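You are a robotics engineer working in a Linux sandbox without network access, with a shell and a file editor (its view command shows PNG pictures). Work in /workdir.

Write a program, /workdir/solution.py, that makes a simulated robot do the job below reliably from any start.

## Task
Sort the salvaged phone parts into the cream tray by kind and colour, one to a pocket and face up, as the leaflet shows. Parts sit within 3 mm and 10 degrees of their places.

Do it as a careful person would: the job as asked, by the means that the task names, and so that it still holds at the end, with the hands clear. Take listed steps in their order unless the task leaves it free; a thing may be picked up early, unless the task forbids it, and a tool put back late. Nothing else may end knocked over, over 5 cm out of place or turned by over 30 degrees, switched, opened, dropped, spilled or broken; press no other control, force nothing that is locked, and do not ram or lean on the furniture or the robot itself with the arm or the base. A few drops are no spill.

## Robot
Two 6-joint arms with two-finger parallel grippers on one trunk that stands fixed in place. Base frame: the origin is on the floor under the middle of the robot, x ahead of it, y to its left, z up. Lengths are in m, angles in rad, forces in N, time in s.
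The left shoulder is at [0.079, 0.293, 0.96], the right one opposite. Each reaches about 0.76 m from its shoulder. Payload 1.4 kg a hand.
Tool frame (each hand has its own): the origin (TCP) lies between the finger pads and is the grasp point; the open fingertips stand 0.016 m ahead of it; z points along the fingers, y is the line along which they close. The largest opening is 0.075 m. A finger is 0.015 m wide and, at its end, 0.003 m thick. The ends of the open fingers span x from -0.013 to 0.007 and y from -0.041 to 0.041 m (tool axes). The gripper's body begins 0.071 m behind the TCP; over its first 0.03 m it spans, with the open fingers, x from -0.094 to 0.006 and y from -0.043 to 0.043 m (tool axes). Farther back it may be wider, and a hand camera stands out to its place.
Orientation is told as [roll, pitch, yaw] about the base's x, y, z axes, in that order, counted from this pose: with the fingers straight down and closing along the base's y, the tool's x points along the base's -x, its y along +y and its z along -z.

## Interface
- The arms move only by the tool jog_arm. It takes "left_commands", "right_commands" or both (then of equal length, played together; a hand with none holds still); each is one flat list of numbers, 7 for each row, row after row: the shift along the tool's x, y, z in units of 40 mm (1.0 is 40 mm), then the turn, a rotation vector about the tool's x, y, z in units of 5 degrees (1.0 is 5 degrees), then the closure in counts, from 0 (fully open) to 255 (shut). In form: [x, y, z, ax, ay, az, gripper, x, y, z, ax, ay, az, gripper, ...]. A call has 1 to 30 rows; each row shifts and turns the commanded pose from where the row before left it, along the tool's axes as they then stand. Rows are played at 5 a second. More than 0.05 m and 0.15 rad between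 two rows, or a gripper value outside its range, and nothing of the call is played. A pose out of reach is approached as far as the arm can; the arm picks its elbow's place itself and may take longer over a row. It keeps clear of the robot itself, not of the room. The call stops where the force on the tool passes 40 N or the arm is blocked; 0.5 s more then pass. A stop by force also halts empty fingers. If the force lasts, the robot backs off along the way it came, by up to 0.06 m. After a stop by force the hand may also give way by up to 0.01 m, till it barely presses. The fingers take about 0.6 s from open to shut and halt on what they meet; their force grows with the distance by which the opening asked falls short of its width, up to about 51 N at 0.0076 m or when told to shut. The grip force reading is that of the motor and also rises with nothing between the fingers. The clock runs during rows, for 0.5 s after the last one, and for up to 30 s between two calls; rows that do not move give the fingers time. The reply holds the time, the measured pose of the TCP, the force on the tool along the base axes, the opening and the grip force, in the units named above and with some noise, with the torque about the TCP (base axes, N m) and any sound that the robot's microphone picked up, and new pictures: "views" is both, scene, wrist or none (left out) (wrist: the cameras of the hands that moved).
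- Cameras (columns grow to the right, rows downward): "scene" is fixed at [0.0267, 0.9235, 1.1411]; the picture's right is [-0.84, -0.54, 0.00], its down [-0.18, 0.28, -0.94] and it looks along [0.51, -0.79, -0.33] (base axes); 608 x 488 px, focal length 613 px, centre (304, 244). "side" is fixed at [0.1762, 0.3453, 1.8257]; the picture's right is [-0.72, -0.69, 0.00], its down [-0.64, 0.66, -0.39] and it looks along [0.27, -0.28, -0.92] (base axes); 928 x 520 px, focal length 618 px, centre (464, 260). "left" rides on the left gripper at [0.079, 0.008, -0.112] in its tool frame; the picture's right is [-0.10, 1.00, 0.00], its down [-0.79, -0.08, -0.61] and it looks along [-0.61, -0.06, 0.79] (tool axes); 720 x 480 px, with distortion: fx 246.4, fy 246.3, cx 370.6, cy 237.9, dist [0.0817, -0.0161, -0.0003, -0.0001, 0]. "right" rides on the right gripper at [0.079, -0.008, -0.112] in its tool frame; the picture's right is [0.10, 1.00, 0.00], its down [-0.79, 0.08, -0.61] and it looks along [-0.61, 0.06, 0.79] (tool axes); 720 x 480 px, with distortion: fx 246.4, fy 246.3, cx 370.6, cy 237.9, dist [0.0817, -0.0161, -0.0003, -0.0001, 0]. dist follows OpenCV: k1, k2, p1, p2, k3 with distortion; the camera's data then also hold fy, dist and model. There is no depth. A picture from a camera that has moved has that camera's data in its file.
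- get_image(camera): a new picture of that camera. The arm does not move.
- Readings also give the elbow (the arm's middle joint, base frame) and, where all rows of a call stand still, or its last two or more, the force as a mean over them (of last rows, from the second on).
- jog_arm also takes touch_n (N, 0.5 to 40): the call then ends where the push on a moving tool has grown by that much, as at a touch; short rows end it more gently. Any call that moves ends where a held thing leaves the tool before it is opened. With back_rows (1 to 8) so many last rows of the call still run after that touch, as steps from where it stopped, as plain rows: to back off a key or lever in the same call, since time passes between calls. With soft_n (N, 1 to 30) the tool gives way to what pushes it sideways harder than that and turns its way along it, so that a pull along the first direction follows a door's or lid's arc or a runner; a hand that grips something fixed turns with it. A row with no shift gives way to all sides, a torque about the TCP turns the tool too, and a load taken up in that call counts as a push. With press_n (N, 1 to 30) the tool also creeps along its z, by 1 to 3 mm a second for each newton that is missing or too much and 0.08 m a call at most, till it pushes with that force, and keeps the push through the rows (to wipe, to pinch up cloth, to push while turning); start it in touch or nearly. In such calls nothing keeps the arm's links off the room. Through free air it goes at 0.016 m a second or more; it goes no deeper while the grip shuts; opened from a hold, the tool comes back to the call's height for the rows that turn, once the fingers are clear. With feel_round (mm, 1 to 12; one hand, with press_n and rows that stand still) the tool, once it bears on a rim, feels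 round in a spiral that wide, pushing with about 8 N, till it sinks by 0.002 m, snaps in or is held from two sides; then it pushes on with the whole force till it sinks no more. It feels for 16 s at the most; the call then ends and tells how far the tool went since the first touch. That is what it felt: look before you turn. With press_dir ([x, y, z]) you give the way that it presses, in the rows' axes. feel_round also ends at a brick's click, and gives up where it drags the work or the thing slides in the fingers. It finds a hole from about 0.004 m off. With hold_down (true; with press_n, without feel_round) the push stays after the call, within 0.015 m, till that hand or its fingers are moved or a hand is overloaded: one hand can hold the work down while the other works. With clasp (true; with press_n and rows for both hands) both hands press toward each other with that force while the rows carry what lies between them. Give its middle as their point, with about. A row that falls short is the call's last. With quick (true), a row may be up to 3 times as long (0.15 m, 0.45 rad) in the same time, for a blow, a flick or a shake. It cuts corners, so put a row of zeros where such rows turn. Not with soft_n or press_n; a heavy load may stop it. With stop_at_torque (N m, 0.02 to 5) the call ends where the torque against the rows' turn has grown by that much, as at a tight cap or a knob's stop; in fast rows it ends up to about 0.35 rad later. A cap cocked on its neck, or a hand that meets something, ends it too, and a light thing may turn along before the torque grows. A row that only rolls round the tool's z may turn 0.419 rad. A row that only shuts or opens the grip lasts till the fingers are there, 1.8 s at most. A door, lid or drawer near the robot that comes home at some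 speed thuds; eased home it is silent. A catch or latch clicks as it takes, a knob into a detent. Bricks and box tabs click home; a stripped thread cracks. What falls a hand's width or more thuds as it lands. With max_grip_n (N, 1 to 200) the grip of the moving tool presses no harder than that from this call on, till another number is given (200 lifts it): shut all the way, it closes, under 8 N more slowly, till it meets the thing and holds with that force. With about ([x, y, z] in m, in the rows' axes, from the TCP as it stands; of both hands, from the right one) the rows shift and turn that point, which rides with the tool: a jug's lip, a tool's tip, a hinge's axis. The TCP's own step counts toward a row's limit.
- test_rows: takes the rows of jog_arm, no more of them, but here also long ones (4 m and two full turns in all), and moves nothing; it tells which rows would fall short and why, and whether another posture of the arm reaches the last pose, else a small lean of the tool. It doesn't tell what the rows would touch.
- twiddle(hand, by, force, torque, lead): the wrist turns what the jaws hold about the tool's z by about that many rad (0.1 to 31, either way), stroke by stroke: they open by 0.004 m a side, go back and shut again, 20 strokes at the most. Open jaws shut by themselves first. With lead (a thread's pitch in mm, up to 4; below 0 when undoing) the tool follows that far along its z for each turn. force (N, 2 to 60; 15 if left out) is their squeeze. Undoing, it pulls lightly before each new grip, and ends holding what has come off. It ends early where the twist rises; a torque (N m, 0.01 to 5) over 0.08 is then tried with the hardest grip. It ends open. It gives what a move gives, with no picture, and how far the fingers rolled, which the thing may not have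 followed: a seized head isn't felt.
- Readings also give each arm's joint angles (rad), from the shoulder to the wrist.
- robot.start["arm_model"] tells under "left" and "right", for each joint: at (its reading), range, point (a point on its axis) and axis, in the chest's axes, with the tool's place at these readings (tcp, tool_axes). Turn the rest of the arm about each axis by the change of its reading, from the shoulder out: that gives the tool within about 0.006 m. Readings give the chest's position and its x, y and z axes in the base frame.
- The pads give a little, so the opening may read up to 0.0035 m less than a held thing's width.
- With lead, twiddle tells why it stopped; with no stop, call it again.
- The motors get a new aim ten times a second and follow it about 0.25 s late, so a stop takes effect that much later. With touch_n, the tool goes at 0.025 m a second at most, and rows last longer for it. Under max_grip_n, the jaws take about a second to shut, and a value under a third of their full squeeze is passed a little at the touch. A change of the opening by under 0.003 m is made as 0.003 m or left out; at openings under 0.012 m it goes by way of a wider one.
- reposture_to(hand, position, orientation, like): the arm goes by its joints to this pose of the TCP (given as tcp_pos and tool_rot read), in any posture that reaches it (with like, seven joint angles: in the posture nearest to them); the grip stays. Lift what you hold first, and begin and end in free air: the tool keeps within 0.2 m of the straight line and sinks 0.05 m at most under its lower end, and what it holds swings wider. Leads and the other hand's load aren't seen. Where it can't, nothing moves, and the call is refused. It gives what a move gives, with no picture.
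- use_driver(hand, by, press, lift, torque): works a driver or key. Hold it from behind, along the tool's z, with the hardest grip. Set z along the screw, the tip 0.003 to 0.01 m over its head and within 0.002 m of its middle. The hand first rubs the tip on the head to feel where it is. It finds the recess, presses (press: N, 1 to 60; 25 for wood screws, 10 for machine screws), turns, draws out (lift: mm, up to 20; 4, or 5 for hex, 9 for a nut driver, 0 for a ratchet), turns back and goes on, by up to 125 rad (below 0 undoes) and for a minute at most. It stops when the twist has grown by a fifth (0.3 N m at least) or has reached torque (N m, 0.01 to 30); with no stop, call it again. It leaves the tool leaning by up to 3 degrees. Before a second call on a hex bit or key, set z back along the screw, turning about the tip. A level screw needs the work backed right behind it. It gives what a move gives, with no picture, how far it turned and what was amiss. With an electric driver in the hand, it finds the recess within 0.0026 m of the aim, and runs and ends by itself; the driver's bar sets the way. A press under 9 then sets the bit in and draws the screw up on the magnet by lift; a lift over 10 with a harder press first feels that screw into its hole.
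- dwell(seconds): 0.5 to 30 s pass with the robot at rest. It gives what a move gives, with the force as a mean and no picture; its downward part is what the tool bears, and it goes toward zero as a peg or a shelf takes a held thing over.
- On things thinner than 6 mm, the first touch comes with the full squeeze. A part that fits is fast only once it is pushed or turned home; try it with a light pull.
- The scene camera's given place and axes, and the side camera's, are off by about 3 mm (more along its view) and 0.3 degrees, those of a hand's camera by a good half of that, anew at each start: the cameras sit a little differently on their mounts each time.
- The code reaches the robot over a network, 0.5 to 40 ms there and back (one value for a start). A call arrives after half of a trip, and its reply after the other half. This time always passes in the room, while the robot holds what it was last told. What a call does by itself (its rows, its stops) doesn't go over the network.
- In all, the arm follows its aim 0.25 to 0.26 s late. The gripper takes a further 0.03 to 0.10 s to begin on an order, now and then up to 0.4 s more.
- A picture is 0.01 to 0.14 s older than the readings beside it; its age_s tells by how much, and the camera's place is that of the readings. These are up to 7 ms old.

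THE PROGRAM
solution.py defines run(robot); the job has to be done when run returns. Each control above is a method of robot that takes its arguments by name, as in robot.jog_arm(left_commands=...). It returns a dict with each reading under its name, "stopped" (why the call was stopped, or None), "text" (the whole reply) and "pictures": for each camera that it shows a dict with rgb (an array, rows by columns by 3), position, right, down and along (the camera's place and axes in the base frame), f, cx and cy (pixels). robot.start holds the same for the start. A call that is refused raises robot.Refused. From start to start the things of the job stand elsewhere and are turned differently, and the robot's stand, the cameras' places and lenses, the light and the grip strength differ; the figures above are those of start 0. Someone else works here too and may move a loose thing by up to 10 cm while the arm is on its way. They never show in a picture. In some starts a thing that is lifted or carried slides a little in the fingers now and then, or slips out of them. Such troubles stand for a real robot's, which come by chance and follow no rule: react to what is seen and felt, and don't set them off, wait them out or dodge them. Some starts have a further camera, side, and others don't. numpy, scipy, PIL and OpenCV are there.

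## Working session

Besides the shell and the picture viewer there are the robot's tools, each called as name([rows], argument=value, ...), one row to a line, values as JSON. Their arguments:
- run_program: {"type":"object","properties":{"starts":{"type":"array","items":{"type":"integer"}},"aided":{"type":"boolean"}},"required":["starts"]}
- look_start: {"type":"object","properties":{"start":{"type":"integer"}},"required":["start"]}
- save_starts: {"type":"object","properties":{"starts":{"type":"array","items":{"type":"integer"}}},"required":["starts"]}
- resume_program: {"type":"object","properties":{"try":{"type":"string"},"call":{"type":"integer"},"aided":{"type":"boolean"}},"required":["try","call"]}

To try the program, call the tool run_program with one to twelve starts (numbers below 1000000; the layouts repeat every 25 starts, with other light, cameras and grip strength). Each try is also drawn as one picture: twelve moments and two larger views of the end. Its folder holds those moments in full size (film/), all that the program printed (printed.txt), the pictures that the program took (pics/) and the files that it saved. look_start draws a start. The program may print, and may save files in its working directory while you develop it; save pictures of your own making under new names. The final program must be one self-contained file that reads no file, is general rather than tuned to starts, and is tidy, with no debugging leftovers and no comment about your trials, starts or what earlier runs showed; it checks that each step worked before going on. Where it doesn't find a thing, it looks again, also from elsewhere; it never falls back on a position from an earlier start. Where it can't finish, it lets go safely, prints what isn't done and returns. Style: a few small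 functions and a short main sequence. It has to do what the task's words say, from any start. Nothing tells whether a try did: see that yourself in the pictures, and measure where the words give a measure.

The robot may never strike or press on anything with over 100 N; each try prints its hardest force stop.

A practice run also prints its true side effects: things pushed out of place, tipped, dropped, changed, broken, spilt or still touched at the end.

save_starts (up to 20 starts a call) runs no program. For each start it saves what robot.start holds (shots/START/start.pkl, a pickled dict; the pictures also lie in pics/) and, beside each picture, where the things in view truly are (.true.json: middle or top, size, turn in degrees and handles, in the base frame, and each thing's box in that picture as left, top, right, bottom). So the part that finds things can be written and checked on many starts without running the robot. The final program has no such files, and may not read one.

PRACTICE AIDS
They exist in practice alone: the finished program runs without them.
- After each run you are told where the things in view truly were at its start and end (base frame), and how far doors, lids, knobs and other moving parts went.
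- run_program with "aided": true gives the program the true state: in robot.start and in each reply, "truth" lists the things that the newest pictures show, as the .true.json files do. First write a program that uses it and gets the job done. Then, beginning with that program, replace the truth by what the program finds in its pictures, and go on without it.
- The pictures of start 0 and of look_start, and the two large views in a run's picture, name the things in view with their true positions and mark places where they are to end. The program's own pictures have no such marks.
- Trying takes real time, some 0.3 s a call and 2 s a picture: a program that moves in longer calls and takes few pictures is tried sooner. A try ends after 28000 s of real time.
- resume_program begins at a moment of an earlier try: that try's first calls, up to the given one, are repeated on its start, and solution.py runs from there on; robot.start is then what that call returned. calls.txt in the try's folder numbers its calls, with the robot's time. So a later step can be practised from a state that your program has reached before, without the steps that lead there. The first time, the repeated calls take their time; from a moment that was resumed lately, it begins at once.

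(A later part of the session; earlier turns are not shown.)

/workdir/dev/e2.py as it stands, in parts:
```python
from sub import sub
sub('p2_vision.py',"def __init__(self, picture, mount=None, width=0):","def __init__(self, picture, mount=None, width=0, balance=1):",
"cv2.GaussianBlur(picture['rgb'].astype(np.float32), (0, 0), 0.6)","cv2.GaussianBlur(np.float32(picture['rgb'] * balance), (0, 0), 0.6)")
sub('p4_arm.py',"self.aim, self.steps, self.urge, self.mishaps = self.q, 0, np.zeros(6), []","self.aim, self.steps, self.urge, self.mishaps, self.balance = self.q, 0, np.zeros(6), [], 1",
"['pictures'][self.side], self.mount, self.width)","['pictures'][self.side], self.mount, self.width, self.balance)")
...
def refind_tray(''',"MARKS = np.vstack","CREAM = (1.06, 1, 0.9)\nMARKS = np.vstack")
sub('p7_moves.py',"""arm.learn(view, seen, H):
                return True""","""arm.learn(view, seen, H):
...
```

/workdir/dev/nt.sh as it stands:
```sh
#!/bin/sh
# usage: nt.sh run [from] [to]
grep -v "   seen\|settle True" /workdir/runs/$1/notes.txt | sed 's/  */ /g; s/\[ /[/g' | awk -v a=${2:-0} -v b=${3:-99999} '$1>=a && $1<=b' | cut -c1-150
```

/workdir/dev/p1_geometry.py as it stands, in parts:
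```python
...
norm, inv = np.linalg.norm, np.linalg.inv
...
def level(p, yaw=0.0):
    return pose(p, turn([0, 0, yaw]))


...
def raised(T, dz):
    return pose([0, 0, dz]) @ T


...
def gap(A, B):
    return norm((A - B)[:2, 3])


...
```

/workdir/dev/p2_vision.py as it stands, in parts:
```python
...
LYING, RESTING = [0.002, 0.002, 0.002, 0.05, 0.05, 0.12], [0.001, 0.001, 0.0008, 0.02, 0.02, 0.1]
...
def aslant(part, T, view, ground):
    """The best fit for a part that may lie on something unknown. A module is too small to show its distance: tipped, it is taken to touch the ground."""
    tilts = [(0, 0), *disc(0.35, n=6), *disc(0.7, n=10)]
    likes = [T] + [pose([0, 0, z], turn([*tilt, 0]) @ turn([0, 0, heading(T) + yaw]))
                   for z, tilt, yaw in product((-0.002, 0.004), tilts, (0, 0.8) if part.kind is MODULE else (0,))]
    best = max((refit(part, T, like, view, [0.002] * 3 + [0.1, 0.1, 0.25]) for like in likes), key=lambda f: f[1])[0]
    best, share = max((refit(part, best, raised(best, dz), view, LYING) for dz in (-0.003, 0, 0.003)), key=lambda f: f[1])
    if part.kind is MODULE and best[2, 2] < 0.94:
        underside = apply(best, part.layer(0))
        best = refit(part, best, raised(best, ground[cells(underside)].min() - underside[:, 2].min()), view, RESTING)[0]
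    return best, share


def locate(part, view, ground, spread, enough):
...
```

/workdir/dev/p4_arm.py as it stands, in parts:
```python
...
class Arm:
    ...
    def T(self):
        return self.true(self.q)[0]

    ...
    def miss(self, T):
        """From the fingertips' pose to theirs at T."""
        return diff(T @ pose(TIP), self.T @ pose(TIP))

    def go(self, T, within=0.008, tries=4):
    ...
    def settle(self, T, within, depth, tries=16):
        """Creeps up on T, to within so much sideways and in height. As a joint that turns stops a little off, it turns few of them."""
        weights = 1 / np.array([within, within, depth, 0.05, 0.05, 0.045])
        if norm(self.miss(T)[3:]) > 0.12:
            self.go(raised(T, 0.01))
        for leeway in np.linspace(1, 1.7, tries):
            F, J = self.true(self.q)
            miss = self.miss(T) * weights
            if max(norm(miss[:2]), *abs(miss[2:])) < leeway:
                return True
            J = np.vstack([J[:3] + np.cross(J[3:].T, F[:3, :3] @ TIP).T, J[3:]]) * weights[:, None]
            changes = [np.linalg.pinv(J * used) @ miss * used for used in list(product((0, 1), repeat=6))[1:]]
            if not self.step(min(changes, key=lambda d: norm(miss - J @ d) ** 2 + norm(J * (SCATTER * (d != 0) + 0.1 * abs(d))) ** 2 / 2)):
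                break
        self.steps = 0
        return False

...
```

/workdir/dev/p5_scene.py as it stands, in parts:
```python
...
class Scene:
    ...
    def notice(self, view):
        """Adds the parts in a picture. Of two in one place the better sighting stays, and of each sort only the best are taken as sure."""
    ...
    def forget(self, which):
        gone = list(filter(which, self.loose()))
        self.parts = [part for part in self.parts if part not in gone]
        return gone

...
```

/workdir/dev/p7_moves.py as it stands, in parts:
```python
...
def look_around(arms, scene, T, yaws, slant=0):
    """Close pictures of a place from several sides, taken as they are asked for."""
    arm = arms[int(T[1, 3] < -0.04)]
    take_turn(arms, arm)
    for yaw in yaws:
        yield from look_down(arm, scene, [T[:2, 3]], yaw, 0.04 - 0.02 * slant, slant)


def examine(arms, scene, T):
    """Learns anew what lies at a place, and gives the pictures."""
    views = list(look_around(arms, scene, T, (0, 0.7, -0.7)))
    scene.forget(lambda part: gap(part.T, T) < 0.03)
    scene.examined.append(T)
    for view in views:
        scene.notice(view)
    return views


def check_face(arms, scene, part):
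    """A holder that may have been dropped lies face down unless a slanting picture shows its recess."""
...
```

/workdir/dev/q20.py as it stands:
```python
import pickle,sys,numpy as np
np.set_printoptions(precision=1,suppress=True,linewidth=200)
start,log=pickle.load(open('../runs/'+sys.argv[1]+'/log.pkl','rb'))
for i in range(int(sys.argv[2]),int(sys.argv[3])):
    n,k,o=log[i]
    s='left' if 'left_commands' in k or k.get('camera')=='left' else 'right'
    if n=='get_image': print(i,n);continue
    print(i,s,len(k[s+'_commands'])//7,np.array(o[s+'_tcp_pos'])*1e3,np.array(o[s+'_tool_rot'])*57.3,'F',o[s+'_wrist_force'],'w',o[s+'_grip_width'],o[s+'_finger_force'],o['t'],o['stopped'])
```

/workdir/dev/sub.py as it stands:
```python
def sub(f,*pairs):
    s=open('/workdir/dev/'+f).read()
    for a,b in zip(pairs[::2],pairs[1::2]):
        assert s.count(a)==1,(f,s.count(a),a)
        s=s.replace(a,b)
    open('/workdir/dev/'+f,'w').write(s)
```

```bash
cd /workdir/dev; ./nt.sh 041_start116 436 530; echo; ./nt.sh 041_start118 578 600; echo;  ./nt.sh 041_start114 655 715
```

```text
436 shut 35.3 tip [123.2 -287.3 -1. ]
439 obs 0.72 [1.8 0.3 -2. ]
439 in hand [-2.3 -0.1 -1.7 1. -27. -5.2] 0.72 wide [-2.1 -2. -26.6] 0.72 view 438
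442 obs 0.72 [1.5 0.5 -1.7]
445 obs 0.71 [1.5 0.9 -0.7]
445 RELEASE purple holder [0.1 0.3 11.2 1.4 -33.5 -16.5] tip z 7.2
448 obs 0.72 [0.6 0.6 -1.3]
448 locate holder purple share 0.81 moved [3.5 -0.6 1.2 90.6] z 1.2 tilt 12.3 | loc 0.72 [0.6 0.6 -1.3] view 447
448 LIES purple holder [3.6 -0.3 1.2 -11.7 -214.3 74.2] NOT SEATED
448 PLAN purple holder [-72.2 -65.2 1.2 -11.9 -214.2 76.2] 0.65 ('right', 0, 0, 0, 0) to [-75.8 -64.9 1.9] s 1.9
450 locate holder purple share 0.8 moved [-0.4 0. 0.6 14.5] z 1.8 tilt 13.8 | loc 0.78 [1.1 0.3 -0.6] view 449
452 locate holder purple share 0.79 moved [0. -0.1 -0. -5.2] z 1.8 tilt 14.2 | loc 0.82 [0.9 -0.8 -0.4] view 451
457 shut 0.0 tip [-69.4 -65.3 1.7]
457 FAILED the fingers missed it
458 shut 0.0 tip [-69.4 -65.3 1.6]
459 EXAMINE [-69.4 -65.3 0. ]
464 TRAY MOVED [-3.9 0.2 0. 0. 0. 1.5]
466 TRAY MOVED [8.2 -3.2 0. 0. 0. 0.5]
466 there yellow holder [-33.8 -69.1 0. -1.3 -8. 9.7] 0.63 True
466 there purple holder [-75.9 -65.3 2. -2.5 -1.7 6.7] 0.56 False
468 TRAY MOVED [0.2 0.5 0. 0. 0. -3.3]
468 RECESS purple holder True [-77. -6.2 63.6] view 467
468 PLAN purple holder [-84.1 -61.3 2. -2.5 -1.7 2.9] 0.56 ('left', 8, 0, 0, 0) to [-77.5 -64.5 -3.3] s 0.9
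471 locate holder purple share 0.81 moved [6.6 -3.4 -1.1 3.4] z 0.9 tilt 0.5 | loc 0.75 [-1.1 -0.3 -0.6] view 470
473 locate holder purple share 0.77 moved [-0. 0. -0.1 -1.1] z 0.8 tilt 0.6 | loc 0.79 [-1.2 -0.3 -0.3] view 472
478 shut 0.0 tip [-82.4 -67.8 2.4]
478 FAILED the fingers missed it
479 shut 0.0 tip [-82.5 -67.8 2.4]
480 EXAMINE [-82.5 -67.8 0. ]
486 TRAY MOVED [-4.3 0.3 0. 0. 0. 1.3]
488 TRAY MOVED [8.2 -3.3 0. 0. 0. -0.4]
488 there purple holder [-69.2 -68.2 0.6 -7.8 -9.2 4.2] 0.49 True
492 TRAY MOVED [1.5 -0.6 0. 0. 0. -4.5]
492 RECESS purple holder True [78. 17.4 60.1] view 491
492 PLAN purple holder [89.7 264.5 2.8 1.8 -28.9 2840.8] 0.48 ('left', 16, 2, 2, 0) to [-155. -10. 785.4] s 4.0
494 locate holder purple share 0.84 moved [-1.1 -1.3 0.1 -8.7] z 2.9 tilt 0.4 | loc 0.69 [1.1 -0.9 2.3] view 493
496 locate holder purple share 0.79 moved [-0.2 0.2 -0.4 3.3] z 2.6 tilt 0.4 | loc 0.61 [1. -0.3 1.6] view 495
498 shut 35.3 tip [85.2 264.5 -0.4]
501 obs 0.58 [0.5 -1.1 -1.8]
501 in hand [-1.5 0.1 -0.8 -4.5 -32.4 5.1] 0.89 wide [-2.1 0.1 -44.8] 0.9 view 500
508 obs 0.53 [-0. -0.6 -0.8]
508 locate holder purple share 0.67 moved [-1.8 1.4 0.5 4.8] z -6.5 tilt 0.4 | loc 0.53 [-0. -0.6 -0.8] view 507
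508 LIES purple holder [-0.8 0.8 0.5 -1.7 7.4 5.3] False
510 RECESS purple holder True [-43. 50.5 74.8] view 509
510 PLAN purple holder [-155.8 -9.2 -6.5 1.3 7.7 790.7] 0.53 ('right', 8, 0, 0, 0) to [-76.6 -124.6 -4.5] s 0.4
513 TRAY MOVED [-5.8 -1.1 0. 0. 0. -0.3]
513 locate holder purple share 0.86 moved [-6.8 -0.7 -0.9 1.1] z -7.4 tilt 0.5 | loc 0.63 [7.3 1.1 -2.1] view 512
515 TRAY MOVED [-6.5 0. 0. 0. 0. 0.9]
515 locate holder purple share 0.86 moved [-0.9 0.8 -0.2 -2.6] z -7.2 tilt 0.6 | loc 0.58 [0.7 -0.9 -2.4] view 514
519 shut 35.3 tip [-166.4 -11.2 -6.5]
522 TRAY MOVED [2.4 0.2 0. 0. 0. -1. ]
522 obs 0.72 [-8.7 -0.3 -0.4]
522 in hand [0.7 -0.1 0.2 0.6 -31.4 -1. ] 0.62 wide [0.7 0.3 -50.5] 0.63 view 521
526 obs 0.73 [0.8 -0.7 -0.6]
530 obs 0.71 [1.3 -0.6 0.3]
530 RELEASE purple holder [0.8 0.2 6.9 18.7 -53.3 17.6] tip z 7.6

578 obs 0.57 [0.1 -0.4 0.7]
578 RELEASE module [0.2 -0.2 4.3 3.3 8.5 -18.6] tip z 5.5
581 obs 0.58 [-0.4 -0.1 0.7]
581 locate module black share 0.75 moved [1.5 0.2 -0.1 44.8] z -0.1 tilt 0.6 | loc 0.58 [-0.4 -0.1 0.7] view 580
581 LIES module [1.7 0. -0.1 1.3 -10.3 26.1] seated
581 PLAN module [-160.2 -288.6 -7. 0.5 1.7 3138. ] 0.43 ('left', 27, 1, 0, 0) to [-68.5 97.3 0. ] s 4.1
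583 locate module black share 0.76 moved [-0.1 0.7 4.8 -14.7] z -2.2 tilt 1.1 | loc None view 582
586 locate module black share 0.71 moved [0.2 0.4 0.2 1579.6] z -2.0 tilt 1.6 | loc None view 585
586 go failed True [0.4 2.7 0.7 6.8 -2.1 -1575.2]
587 settle False 1 [10.8 -28. 12.4 -248. 74.6 -472.4]
587 FAILED the hand did not settle
587 EXAMINE [-160.2 -287.4 -2. ]
597 there module [-159.8 -288.3 -6.8 -0. 5.9 -12.9] 0.69 False
597 PLAN module [-159.8 -288.3 -6.8 -0. 5.9 -12.9] 0.69 ('right', 27, 1, 1, 0) to [-68.5 97.3 0. ] s 2.0
599 locate module black share 0.53 moved [-0.5 1. -0.1 -31.8] z -6.9 tilt 0.6 | loc 0.59 [-0. 0.7 1.4] view 598

655 settle False 16 [-0.8 -0.2 0.4 -0. 18.1 -7.4]
656 obs 0.56 [-0.2 1.1 -0.7]
656 RELEASE module [-0.5 0.1 3.5 4.9 19.9 -10.3] tip z 5.7
659 obs 0.51 [-0.9 1.4 0. ]
659 locate module black share 0.63 moved [1.5 -0.1 0. -32.7] z 0.0 tilt 0.5 | loc 0.51 [-0.9 1.4 0. ] view 658
659 LIES module [1.1 -0. 0. -8.2 -0.5 -43.1] seated
659 PLAN module [-34.7 -356.9 -0.3 207.6 -532.4 777.5] 0.51 ('right', 8, 0, 0, 0) to [-30. -290. 0.] s 1.5
662 refind False share 0.28 2.2 s view 661
662 locate module None share 0.2 moved [-7.8 -2.8 -3.7 -83.5] z -4.0 tilt 0.0 | loc 0.28 [1. 0.3 -1.1] view 661
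662 locate module None share 0.2 moved [-7.8 -2.8 -3.7 -89.9] z -4.0 tilt 0.1 | loc 0.28 [1. 0.3 -1.1] view 661
662 FAILED it is not there
662 EXAMINE [-34.7 -356.9 -0.3]
668 there side [-42.9 -361.7 -3.9 -2.8 -0.5 784.6] 0.38 False
668 PLAN side [-42.9 -361.7 -3.9 -2.8 -0.5 784.6] 0.38 ('right', 50, 0, 0, 0) to [-71.9 97.9 2.9] s 1.1
671 refind False share 0.29 2.1 s view 670
671 locate side black share 0.33 moved [-2. -3.1 -0.2 -99.1] z -4.1 tilt 0.2 | loc 0.29 [0.2 1. -1.4] view 670
671 locate side black share 0.32 moved [-2. -3.1 -0.2 -91.3] z -4.1 tilt 0.2 | loc 0.29 [0.2 1. -1.4] view 670
671 FAILED it is not there
671 EXAMINE [-42.9 -361.7 -3.9]
677 there side [-43.2 -361.7 -4.1 -2.5 -3.2 636. ] 0.34 False
677 PLAN side [-43.2 -361.7 -4.1 -2.5 -3.2 636. ] 0.34 ('right', 50, 0, 0, 0) to [-71.9 97.9 2.9] s 0.5
680 refind False share 0.37 2.5 s view 679
680 locate side black share 0.35 moved [-2.6 -3.8 0.1 50.8] z -4.0 tilt 0.1 | loc 0.37 [0.4 0.8 -1.1] view 679
680 locate side None share 0.1 moved [5.7 -14.1 0.1 -41. ] z -4.0 tilt 0.3 | loc 0.37 [0.4 0.8 -1.1] view 679
680 FAILED it is not there
680 EXAMINE [-43.2 -361.7 -4.1]
686 there side [-43.2 -361.5 -4. -0.3 -4.7 694.3] 0.35 False
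686 PLAN side [-43.2 -361.5 -4. -0.3 -4.7 694.3] 0.35 ('right', 8, 0, 0, 0) to [-155. -10. 1570.8] s 2.4
688 locate side None share 0.5 moved [0.2 -0.1 0.1 -16. ] z -3.8 tilt 0.5 | loc 0.47 [0.4 1.4 -0.7] view 687
690 refind False share 0.4 1.6 s view 689
690 locate side None share 0.44 moved [-1.6 -0.8 0.1 -19.7] z -3.9 tilt 0.1 | loc 0.4 [0.5 1.2 -0.6] view 689
694 shut 13.7 tip [-53.5 -367.9 -4. ]
697 TRAY MOVED [-2.7 1.4 0. 0. 0. 1.4]
697 obs 0.44 [-0.3 -0.9 -2. ]
697 in hand [-1. -0. -0.6 -1.1 1.9 1.6] 0.41 wide [-1.1 -0.5 -9.8] 0.42 view 696
702 TRAY MOVED [-1.8 1.1 0. 0. 0. 1.2]
702 obs 0.46 [-0.9 0.3 -2.1]
702 locate side black share 0.53 moved [-0.3 2.2 0.1 -13.4] z -6.9 tilt 0.8 | loc 0.46 [-0.9 0.3 -2.1] view 701
702 LIES module [-1.8 -0.2 0.1 10.5 -7.9 -14.9] False
702 PLAN side [-156.8 -10.2 -6.9 2. -14.5 1555.9] 0.43 ('right', 50, 0, 0, 0) to [-70.5 98.3 1.2] s 0.5
704 locate side None share 0.41 moved [-0.6 -0.2 0.1 -8.3] z -6.8 tilt 0.1 | loc 0.47 [-1.6 1. -1.3] view 703
709 shut 13.4 tip [-157.3 -10.8 -4.9]
712 TRAY MOVED [-7.1 3.4 0. 0. 0. 9.1]
715 EXAMINE [-155. -118.8 -7. ]
```

```bash
cd /workdir/dev; ./nt.sh 041_start111 112 160; python q20.py 041_start111 119 140; ./nt.sh 041_start115 450 490; python q20.py 041_start115 454 475
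```

```text
112 obs 0.77 [0.2 0.2 -1.1]
112 RELEASE blue board [-0. -0. 6. 33.3 6.3 -15.4] tip z 6.2
115 obs 0.77 [-0.2 0.1 -0.7]
115 locate board blue share 0.67 moved [-0.8 -0.6 0.2 -4.5] z 0.2 tilt 0.1 | loc 0.77 [-0.2 0.1 -0.7] view 114
115 LIES blue board [-0.8 -0.7 0.2 2.2 -0.4 -19.9] seated
115 PLAN blue board [22.4 -353.8 3. -6.6 -1.8 3007.2] 0.31 ('right', 27, 2, 2, 0) to [-155. -10. -1570.8] s 3.1
119 locate board blue share 0.49 moved [-0.8 -0.4 -0.7 3.2] z 2.3 tilt 0.6 | loc None view 118
123 locate board blue share 0.53 moved [-0. 0.2 -0.8 11.7] z 2.2 tilt 0.0 | loc None view 122
139 settle False 16 [2.7 -0.5 1.6 5.8 125.2 -8. ]
139 FAILED the hand did not settle
139 EXAMINE [21.6 -354. 3. ]
147 there red holder [20.8 -261.7 3. 1.5 -3.6 -3060.2] 0.79 False
147 there yellow holder [-41.7 -360.2 4.6 6.4 2. -3119.9] 0.65 False
147 there red holder [-46.5 -266.3 3. -5.3 4. 33.9] 0.61 False
147 there purple holder [81.2 -258.2 2.1 -55.1 7.1 -146. ] 0.45 False
147 there blue board [19.7 -354.2 3.2 0.9 -4.2 3017.3] 0.36 False
147 PLAN blue board [19.7 -354.2 3.2 0.9 -4.2 3017.3] 0.36 ('right', 36, 2, 2, 0) to [-155. -10. -1570.8] s 1.4
149 locate board blue share 0.47 moved [1.1 0.2 -0.9 -15.3] z 2.4 tilt 0.9 | loc None view 148
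152 locate board blue share 0.39 moved [-0.8 0. -0.5 6. ] z 2.5 tilt 0.6 | loc None view 151
156 shut 43.3 tip [23.4 -354. 0.2]
159 obs 0.92 [0.2 -0.8 -0.6]
159 in hand [0.1 -0. 0.3 -6.7 3. 16.1] 0.55 wide [-1.2 2.5 -5.1] 0.57 view 158
119 right 4 [ 503.  -194.8  749.2] [ -3.6 -25.2  -2.5] F [-1.0, -0.2, 0.9] w 0.0546 0.1 238.4 None
120 right 3 [ 503.1 -195.7  750.8] [ -3.9 -24.9  -2.1] F [0.3, 0.4, -1.9] w 0.0546 0.0 239.6 None
121 right 2 [ 507.2 -194.4  754.1] [ -3.1 -25.5  -2.6] F [0.3, 0.3, -3.3] w 0.0546 0.1 240.5 None
122 get_image
123 right 4 [ 505.6 -194.9  740.8] [ -3.4 -24.4  -1.8] F [-5.5, -1.9, 2.6] w 0.0546 0.2 242.3 None
124 right 3 [ 506.4 -194.6  743.7] [ -3.5 -24.2  -1.8] F [1.0, 0.1, -3.4] w 0.0546 0.0 243.4 None
125 right 2 [ 508.2 -193.7  745.6] [ -3.1 -24.   -1.9] F [-0.9, 0.4, -1.7] w 0.0546 0.1 244.4 None
126 right 2 [ 510.7 -193.4  748.7] [ -3.1 -24.   -2.1] F [-1.5, 0.2, 0.4] w 0.0546 0.0 245.3 None
127 right 2 [ 505.7 -194.1  741.3] [ -3.3 -22.4  -1.9] F [-4.5, -1.0, 1.0] w 0.0546 0.1 246.2 None
128 right 3 [ 507.7 -195.3  744.3] [ -3.5 -22.4  -2.1] F [0.7, -0.7, -2.0] w 0.0546 0.1 247.3 None
129 right 2 [ 507.4 -194.8  744.2] [ -3.8 -22.3  -1.2] F [-2.1, 0.2, 0.1] w 0.0546 0.0 248.3 None
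130 right 2 [ 509.1 -193.1  746.3] [ -3.6 -22.4  -1.5] F [-2.3, -0.4, -0.3] w 0.0546 0.0 249.2 None
131 right 2 [ 509.  -193.4  746.9] [ -3.1 -22.1  -2.3] F [-2.1, -0.5, 0.4] w 0.0546 0.0 250.1 None
132 right 2 [ 508.4 -194.   746.8] [ -3.1 -21.9  -2.3] F [-2.3, -0.1, 0.9] w 0.0546 0.0 251.0 None
133 right 2 [ 506.7 -194.5  741.9] [ -3.4 -21.1  -2.2] F [-5.4, -2.0, 2.2] w 0.0546 0.0 251.9 None
134 right 3 [ 509.4 -193.3  746. ] [ -3.6 -21.3  -1.7] F [2.0, 0.8, -2.3] w 0.0546 0.0 253.1 None
135 right 2 [ 508.1 -194.2  746.7] [ -3.6 -20.7  -2.1] F [-2.6, -0.9, -0.4] w 0.0546 0.1 254.0 None
136 right 2 [ 508.8 -194.5  745.1] [ -3.7 -20.4  -2.1] F [-3.6, 0.3, 1.7] w 0.0546 0.1 254.9 None
137 right 2 [ 509.1 -194.2  747.1] [ -3.5 -20.1  -2.1] F [-2.9, 0.2, 0.0] w 0.0546 0.0 255.8 None
138 right 2 [ 508.4 -194.4  746. ] [ -3.3 -19.5  -2.2] F [-3.0, -0.8, 0.7] w 0.0546 0.1 256.8 None
139 right 5 [ 514.8 -193.4  778.5] [ -3.1 -20.5  -2.3] F [0.0, 0.4, -2.3] w 0.0546 0.1 258.3 None
450 obs 0.69 [-0. 0.4 -1.4]
450 locate holder yellow share 0.58 moved [-0.1 -0.3 0.3 -41.5] z 0.3 tilt 0.3 | loc 0.69 [-0. 0.4 -1.4] view 449
450 LIES yellow holder [-0.4 0.1 0.3 2.6 -4.8 -35.5] seated
450 PLAN purple holder [76.5 -293.5 3.1 -2.9 0.6 -179.1] 0.6 ('right', 27, 0, 0, 0) to [-77.5 -65.2 0. ] s 0.6
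455 locate holder purple share 0.69 moved [-0.2 -0.2 -0.8 1.2] z 2.3 tilt 0.8 | loc None view 454
458 locate holder purple share 0.64 moved [0. -0.4 -0.2 11.9] z 2.8 tilt 0.4 | loc None view 457
474 settle False 16 [3.9 -0.2 3. 1.5 83.2 -8.3]
474 FAILED the hand did not settle
474 EXAMINE [76.3 -294.1 3. ]
481 there module [50.4 -292.1 3.1 3. -7.2 843.4] 0.56 False
481 there purple holder [76.4 -294.1 2.8 -25.5 -2.9 -179.5] 0.54 False
483 RECESS purple holder True [-77.6 -20.3 59.7] view 482
483 PLAN purple holder [76.4 -294.1 2.8 -25.5 -2.9 -179.5] 0.54 ('right', 36, 0, 0, 0) to [-77.5 -65.2 0. ] s 0.7
485 locate holder purple share 0.66 moved [-0.8 -0. -0.4 0.2] z 2.4 tilt 0.7 | loc None view 484
487 locate holder purple share 0.47 moved [0.4 -0.4 -0.1 11.6] z 2.9 tilt 0.6 | loc None view 486
490 shut 35.3 tip [77.2 -294.2 0.4]
454 get_image
455 right 4 [ 555.6 -183.2  747.9] [  0.6 -24.9 -13.1] F [-3.9, -1.1, 0.9] w 0.0449 0.1 742.5 None
456 right 3 [ 557.7 -183.7  751.1] [  0.6 -25.  -13.1] F [-0.7, 0.0, -1.7] w 0.0449 0.1 743.6 None
457 get_image
458 right 4 [ 558.4 -183.4  739.8] [  0.4 -24.4 -12.3] F [-4.0, -1.1, 1.4] w 0.0449 0.1 745.0 None
459 right 3 [ 559.4 -183.3  744.3] [  0.2 -24.2 -12.3] F [-1.6, -0.3, -2.1] w 0.0449 0.1 746.2 None
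460 right 2 [ 560.4 -183.2  745.9] [  0.4 -24.1 -12.8] F [-3.4, -0.4, 0.9] w 0.0449 0.0 747.1 None
461 right 2 [ 558.9 -184.2  741.6] [ -0.1 -23.4 -12.5] F [0.1, 0.9, 0.1] w 0.0449 0.1 748.0 None
462 right 3 [ 560.3 -184.4  743.8] [  0.  -23.3 -12.7] F [0.1, 2.2, -1.9] w 0.0449 0.0 749.2 None
463 right 2 [ 561.5 -183.9  745.9] [  0.  -23.3 -12.3] F [-3.4, 0.2, 0.3] w 0.0449 0.0 750.1 None
464 right 2 [ 560.9 -184.4  742.5] [ -0.3 -22.6 -12.8] F [-5.3, -1.5, 0.8] w 0.0449 0.0 751.0 None
465 right 3 [ 560.9 -184.3  745.6] [ -0.3 -22.1 -12.3] F [-1.0, -0.3, -2.0] w 0.0449 0.1 752.1 None
466 right 3 [ 562.5 -183.5  746.1] [ -0.1 -22.1 -12.6] F [-3.6, -0.5, 1.6] w 0.0449 0.1 753.3 None
467 right 2 [ 561.1 -184.7  746.4] [ -0.4 -21.6 -12.9] F [-5.9, -1.9, 0.5] w 0.0449 0.1 754.2 None
468 right 2 [ 561.1 -184.7  746.6] [ -0.4 -21.6 -12.6] F [-5.1, -0.9, 0.4] w 0.0449 0.3 755.1 None
469 right 2 [ 561.  -184.3  746.6] [ -0.1 -21.4 -12.7] F [-0.7, 0.2, 0.9] w 0.0449 0.1 756.0 None
470 right 2 [ 560.6 -184.3  746.2] [ -0.1 -21.4 -12.7] F [0.8, 1.0, 0.9] w 0.0449 0.1 757.0 None
471 right 2 [ 561.1 -184.2  746.7] [ -0.1 -21.4 -12.7] F [-5.4, -0.9, 0.3] w 0.0449 0.1 757.9 None
472 right 2 [ 561.1 -183.6  746.8] [  0.2 -21.3 -12.7] F [-0.8, 0.1, 1.1] w 0.0449 0.1 758.8 None
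473 right 2 [ 561.  -184.8  746.7] [  0.  -21.4 -12.7] F [1.3, -0.2, -0.3] w 0.0449 0.1 759.8 None
474 right 5 [ 566.3 -184.1  775.1] [  0.4 -21.9 -12.9] F [0.6, 0.7, -1.4] w 0.0449 0.0 761.3 None
```

```bash
cd /workdir/dev; python - <<'E'
from sub import sub
sub('p2_vision.py','''view, RESTING)[0]
    return best, share
''','''view, RESTING)[0]
    same = [best @ level([0, 0, 0], yaw) for yaw in np.radians(range(0, 360, 360 // part.kind.symmetry))]
    return max(same, key=lambda S: S[:3, 0] @ T[:3, 0]), share
''')
sub('p4_arm.py','''        if norm(self.miss(T)[3:]) > 0.12:
            self.go(raised(T, 0.01))
''','''        if norm(self.miss(T)[3:]) > 0.12 and not self.go(raised(T, 0.01)):
            return False
''')
sub('p7_moves.py','''    views = list(look_around(arms, scene, T, (0, 0.7, -0.7)))
    scene.forget(lambda part: gap(part.T, T) < 0.03)
    scene.examined.append(T)
    for view in views:
        scene.notice(view)
    return views
''','''    scene.forget(lambda part: gap(part.T, T) < 0.03)
    scene.examined.append(T)
    views = []
    for view in look_around(arms, scene, T, (0, 0.7, -0.7)):
        scene.notice(view)
        views.append(view)
    return views
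''')
E
cat replay.py; sh build.sh
```

```text
import pickle,glob,cv2,numpy as np
class Replay:
    class Refused(Exception): pass
    def __init__(s,d):
        s.d=d=glob.glob(f'/workdir/runs/{d}')[-1] if not d.startswith('/') else d
        s.start,s.log=pickle.load(open(d+'/log.pkl','rb'));s.i=0;s.files={};n=0
        F=sorted(glob.glob(d+'/pics/*.png'),key=lambda f:int(f.split('/')[-1].split('_')[0]));F=[f for f in F if '/000_' not in f]
        for i,(name,k,o) in enumerate(s.log):
            for c in o['pictures']: s.files[i,c]=F[n] if n<len(F) else None;n+=1
    def reply(s,i):
        name,k,o=s.log[i];return {**o,'pictures':{c:{**p,'rgb':np.ascontiguousarray(cv2.imread(s.files[i,c])[...,::-1])} for c,p in o['pictures'].items()}}
    def __getattr__(s,name):
        def call(**k):
            if s.i>=len(s.log) or s.log[s.i][0]!=name: raise RuntimeError(f'replay diverged at {s.i}')
            s.i+=1;return s.reply(s.i-1)
        return call
def views(d,M):
    r=Replay(d);A={h:M.Arm(r,h) for h in('left','right')};V=[]
    for i,(name,k,o) in enumerate(r.log):
        if name=='get_image': r.i=i;V.append(A[k['camera']].look());V[-1].i=i
        elif name=='jog_arm':
            for h in A:
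                if h+'_commands' in k: A[h].read(o)
    return r,A,V
```

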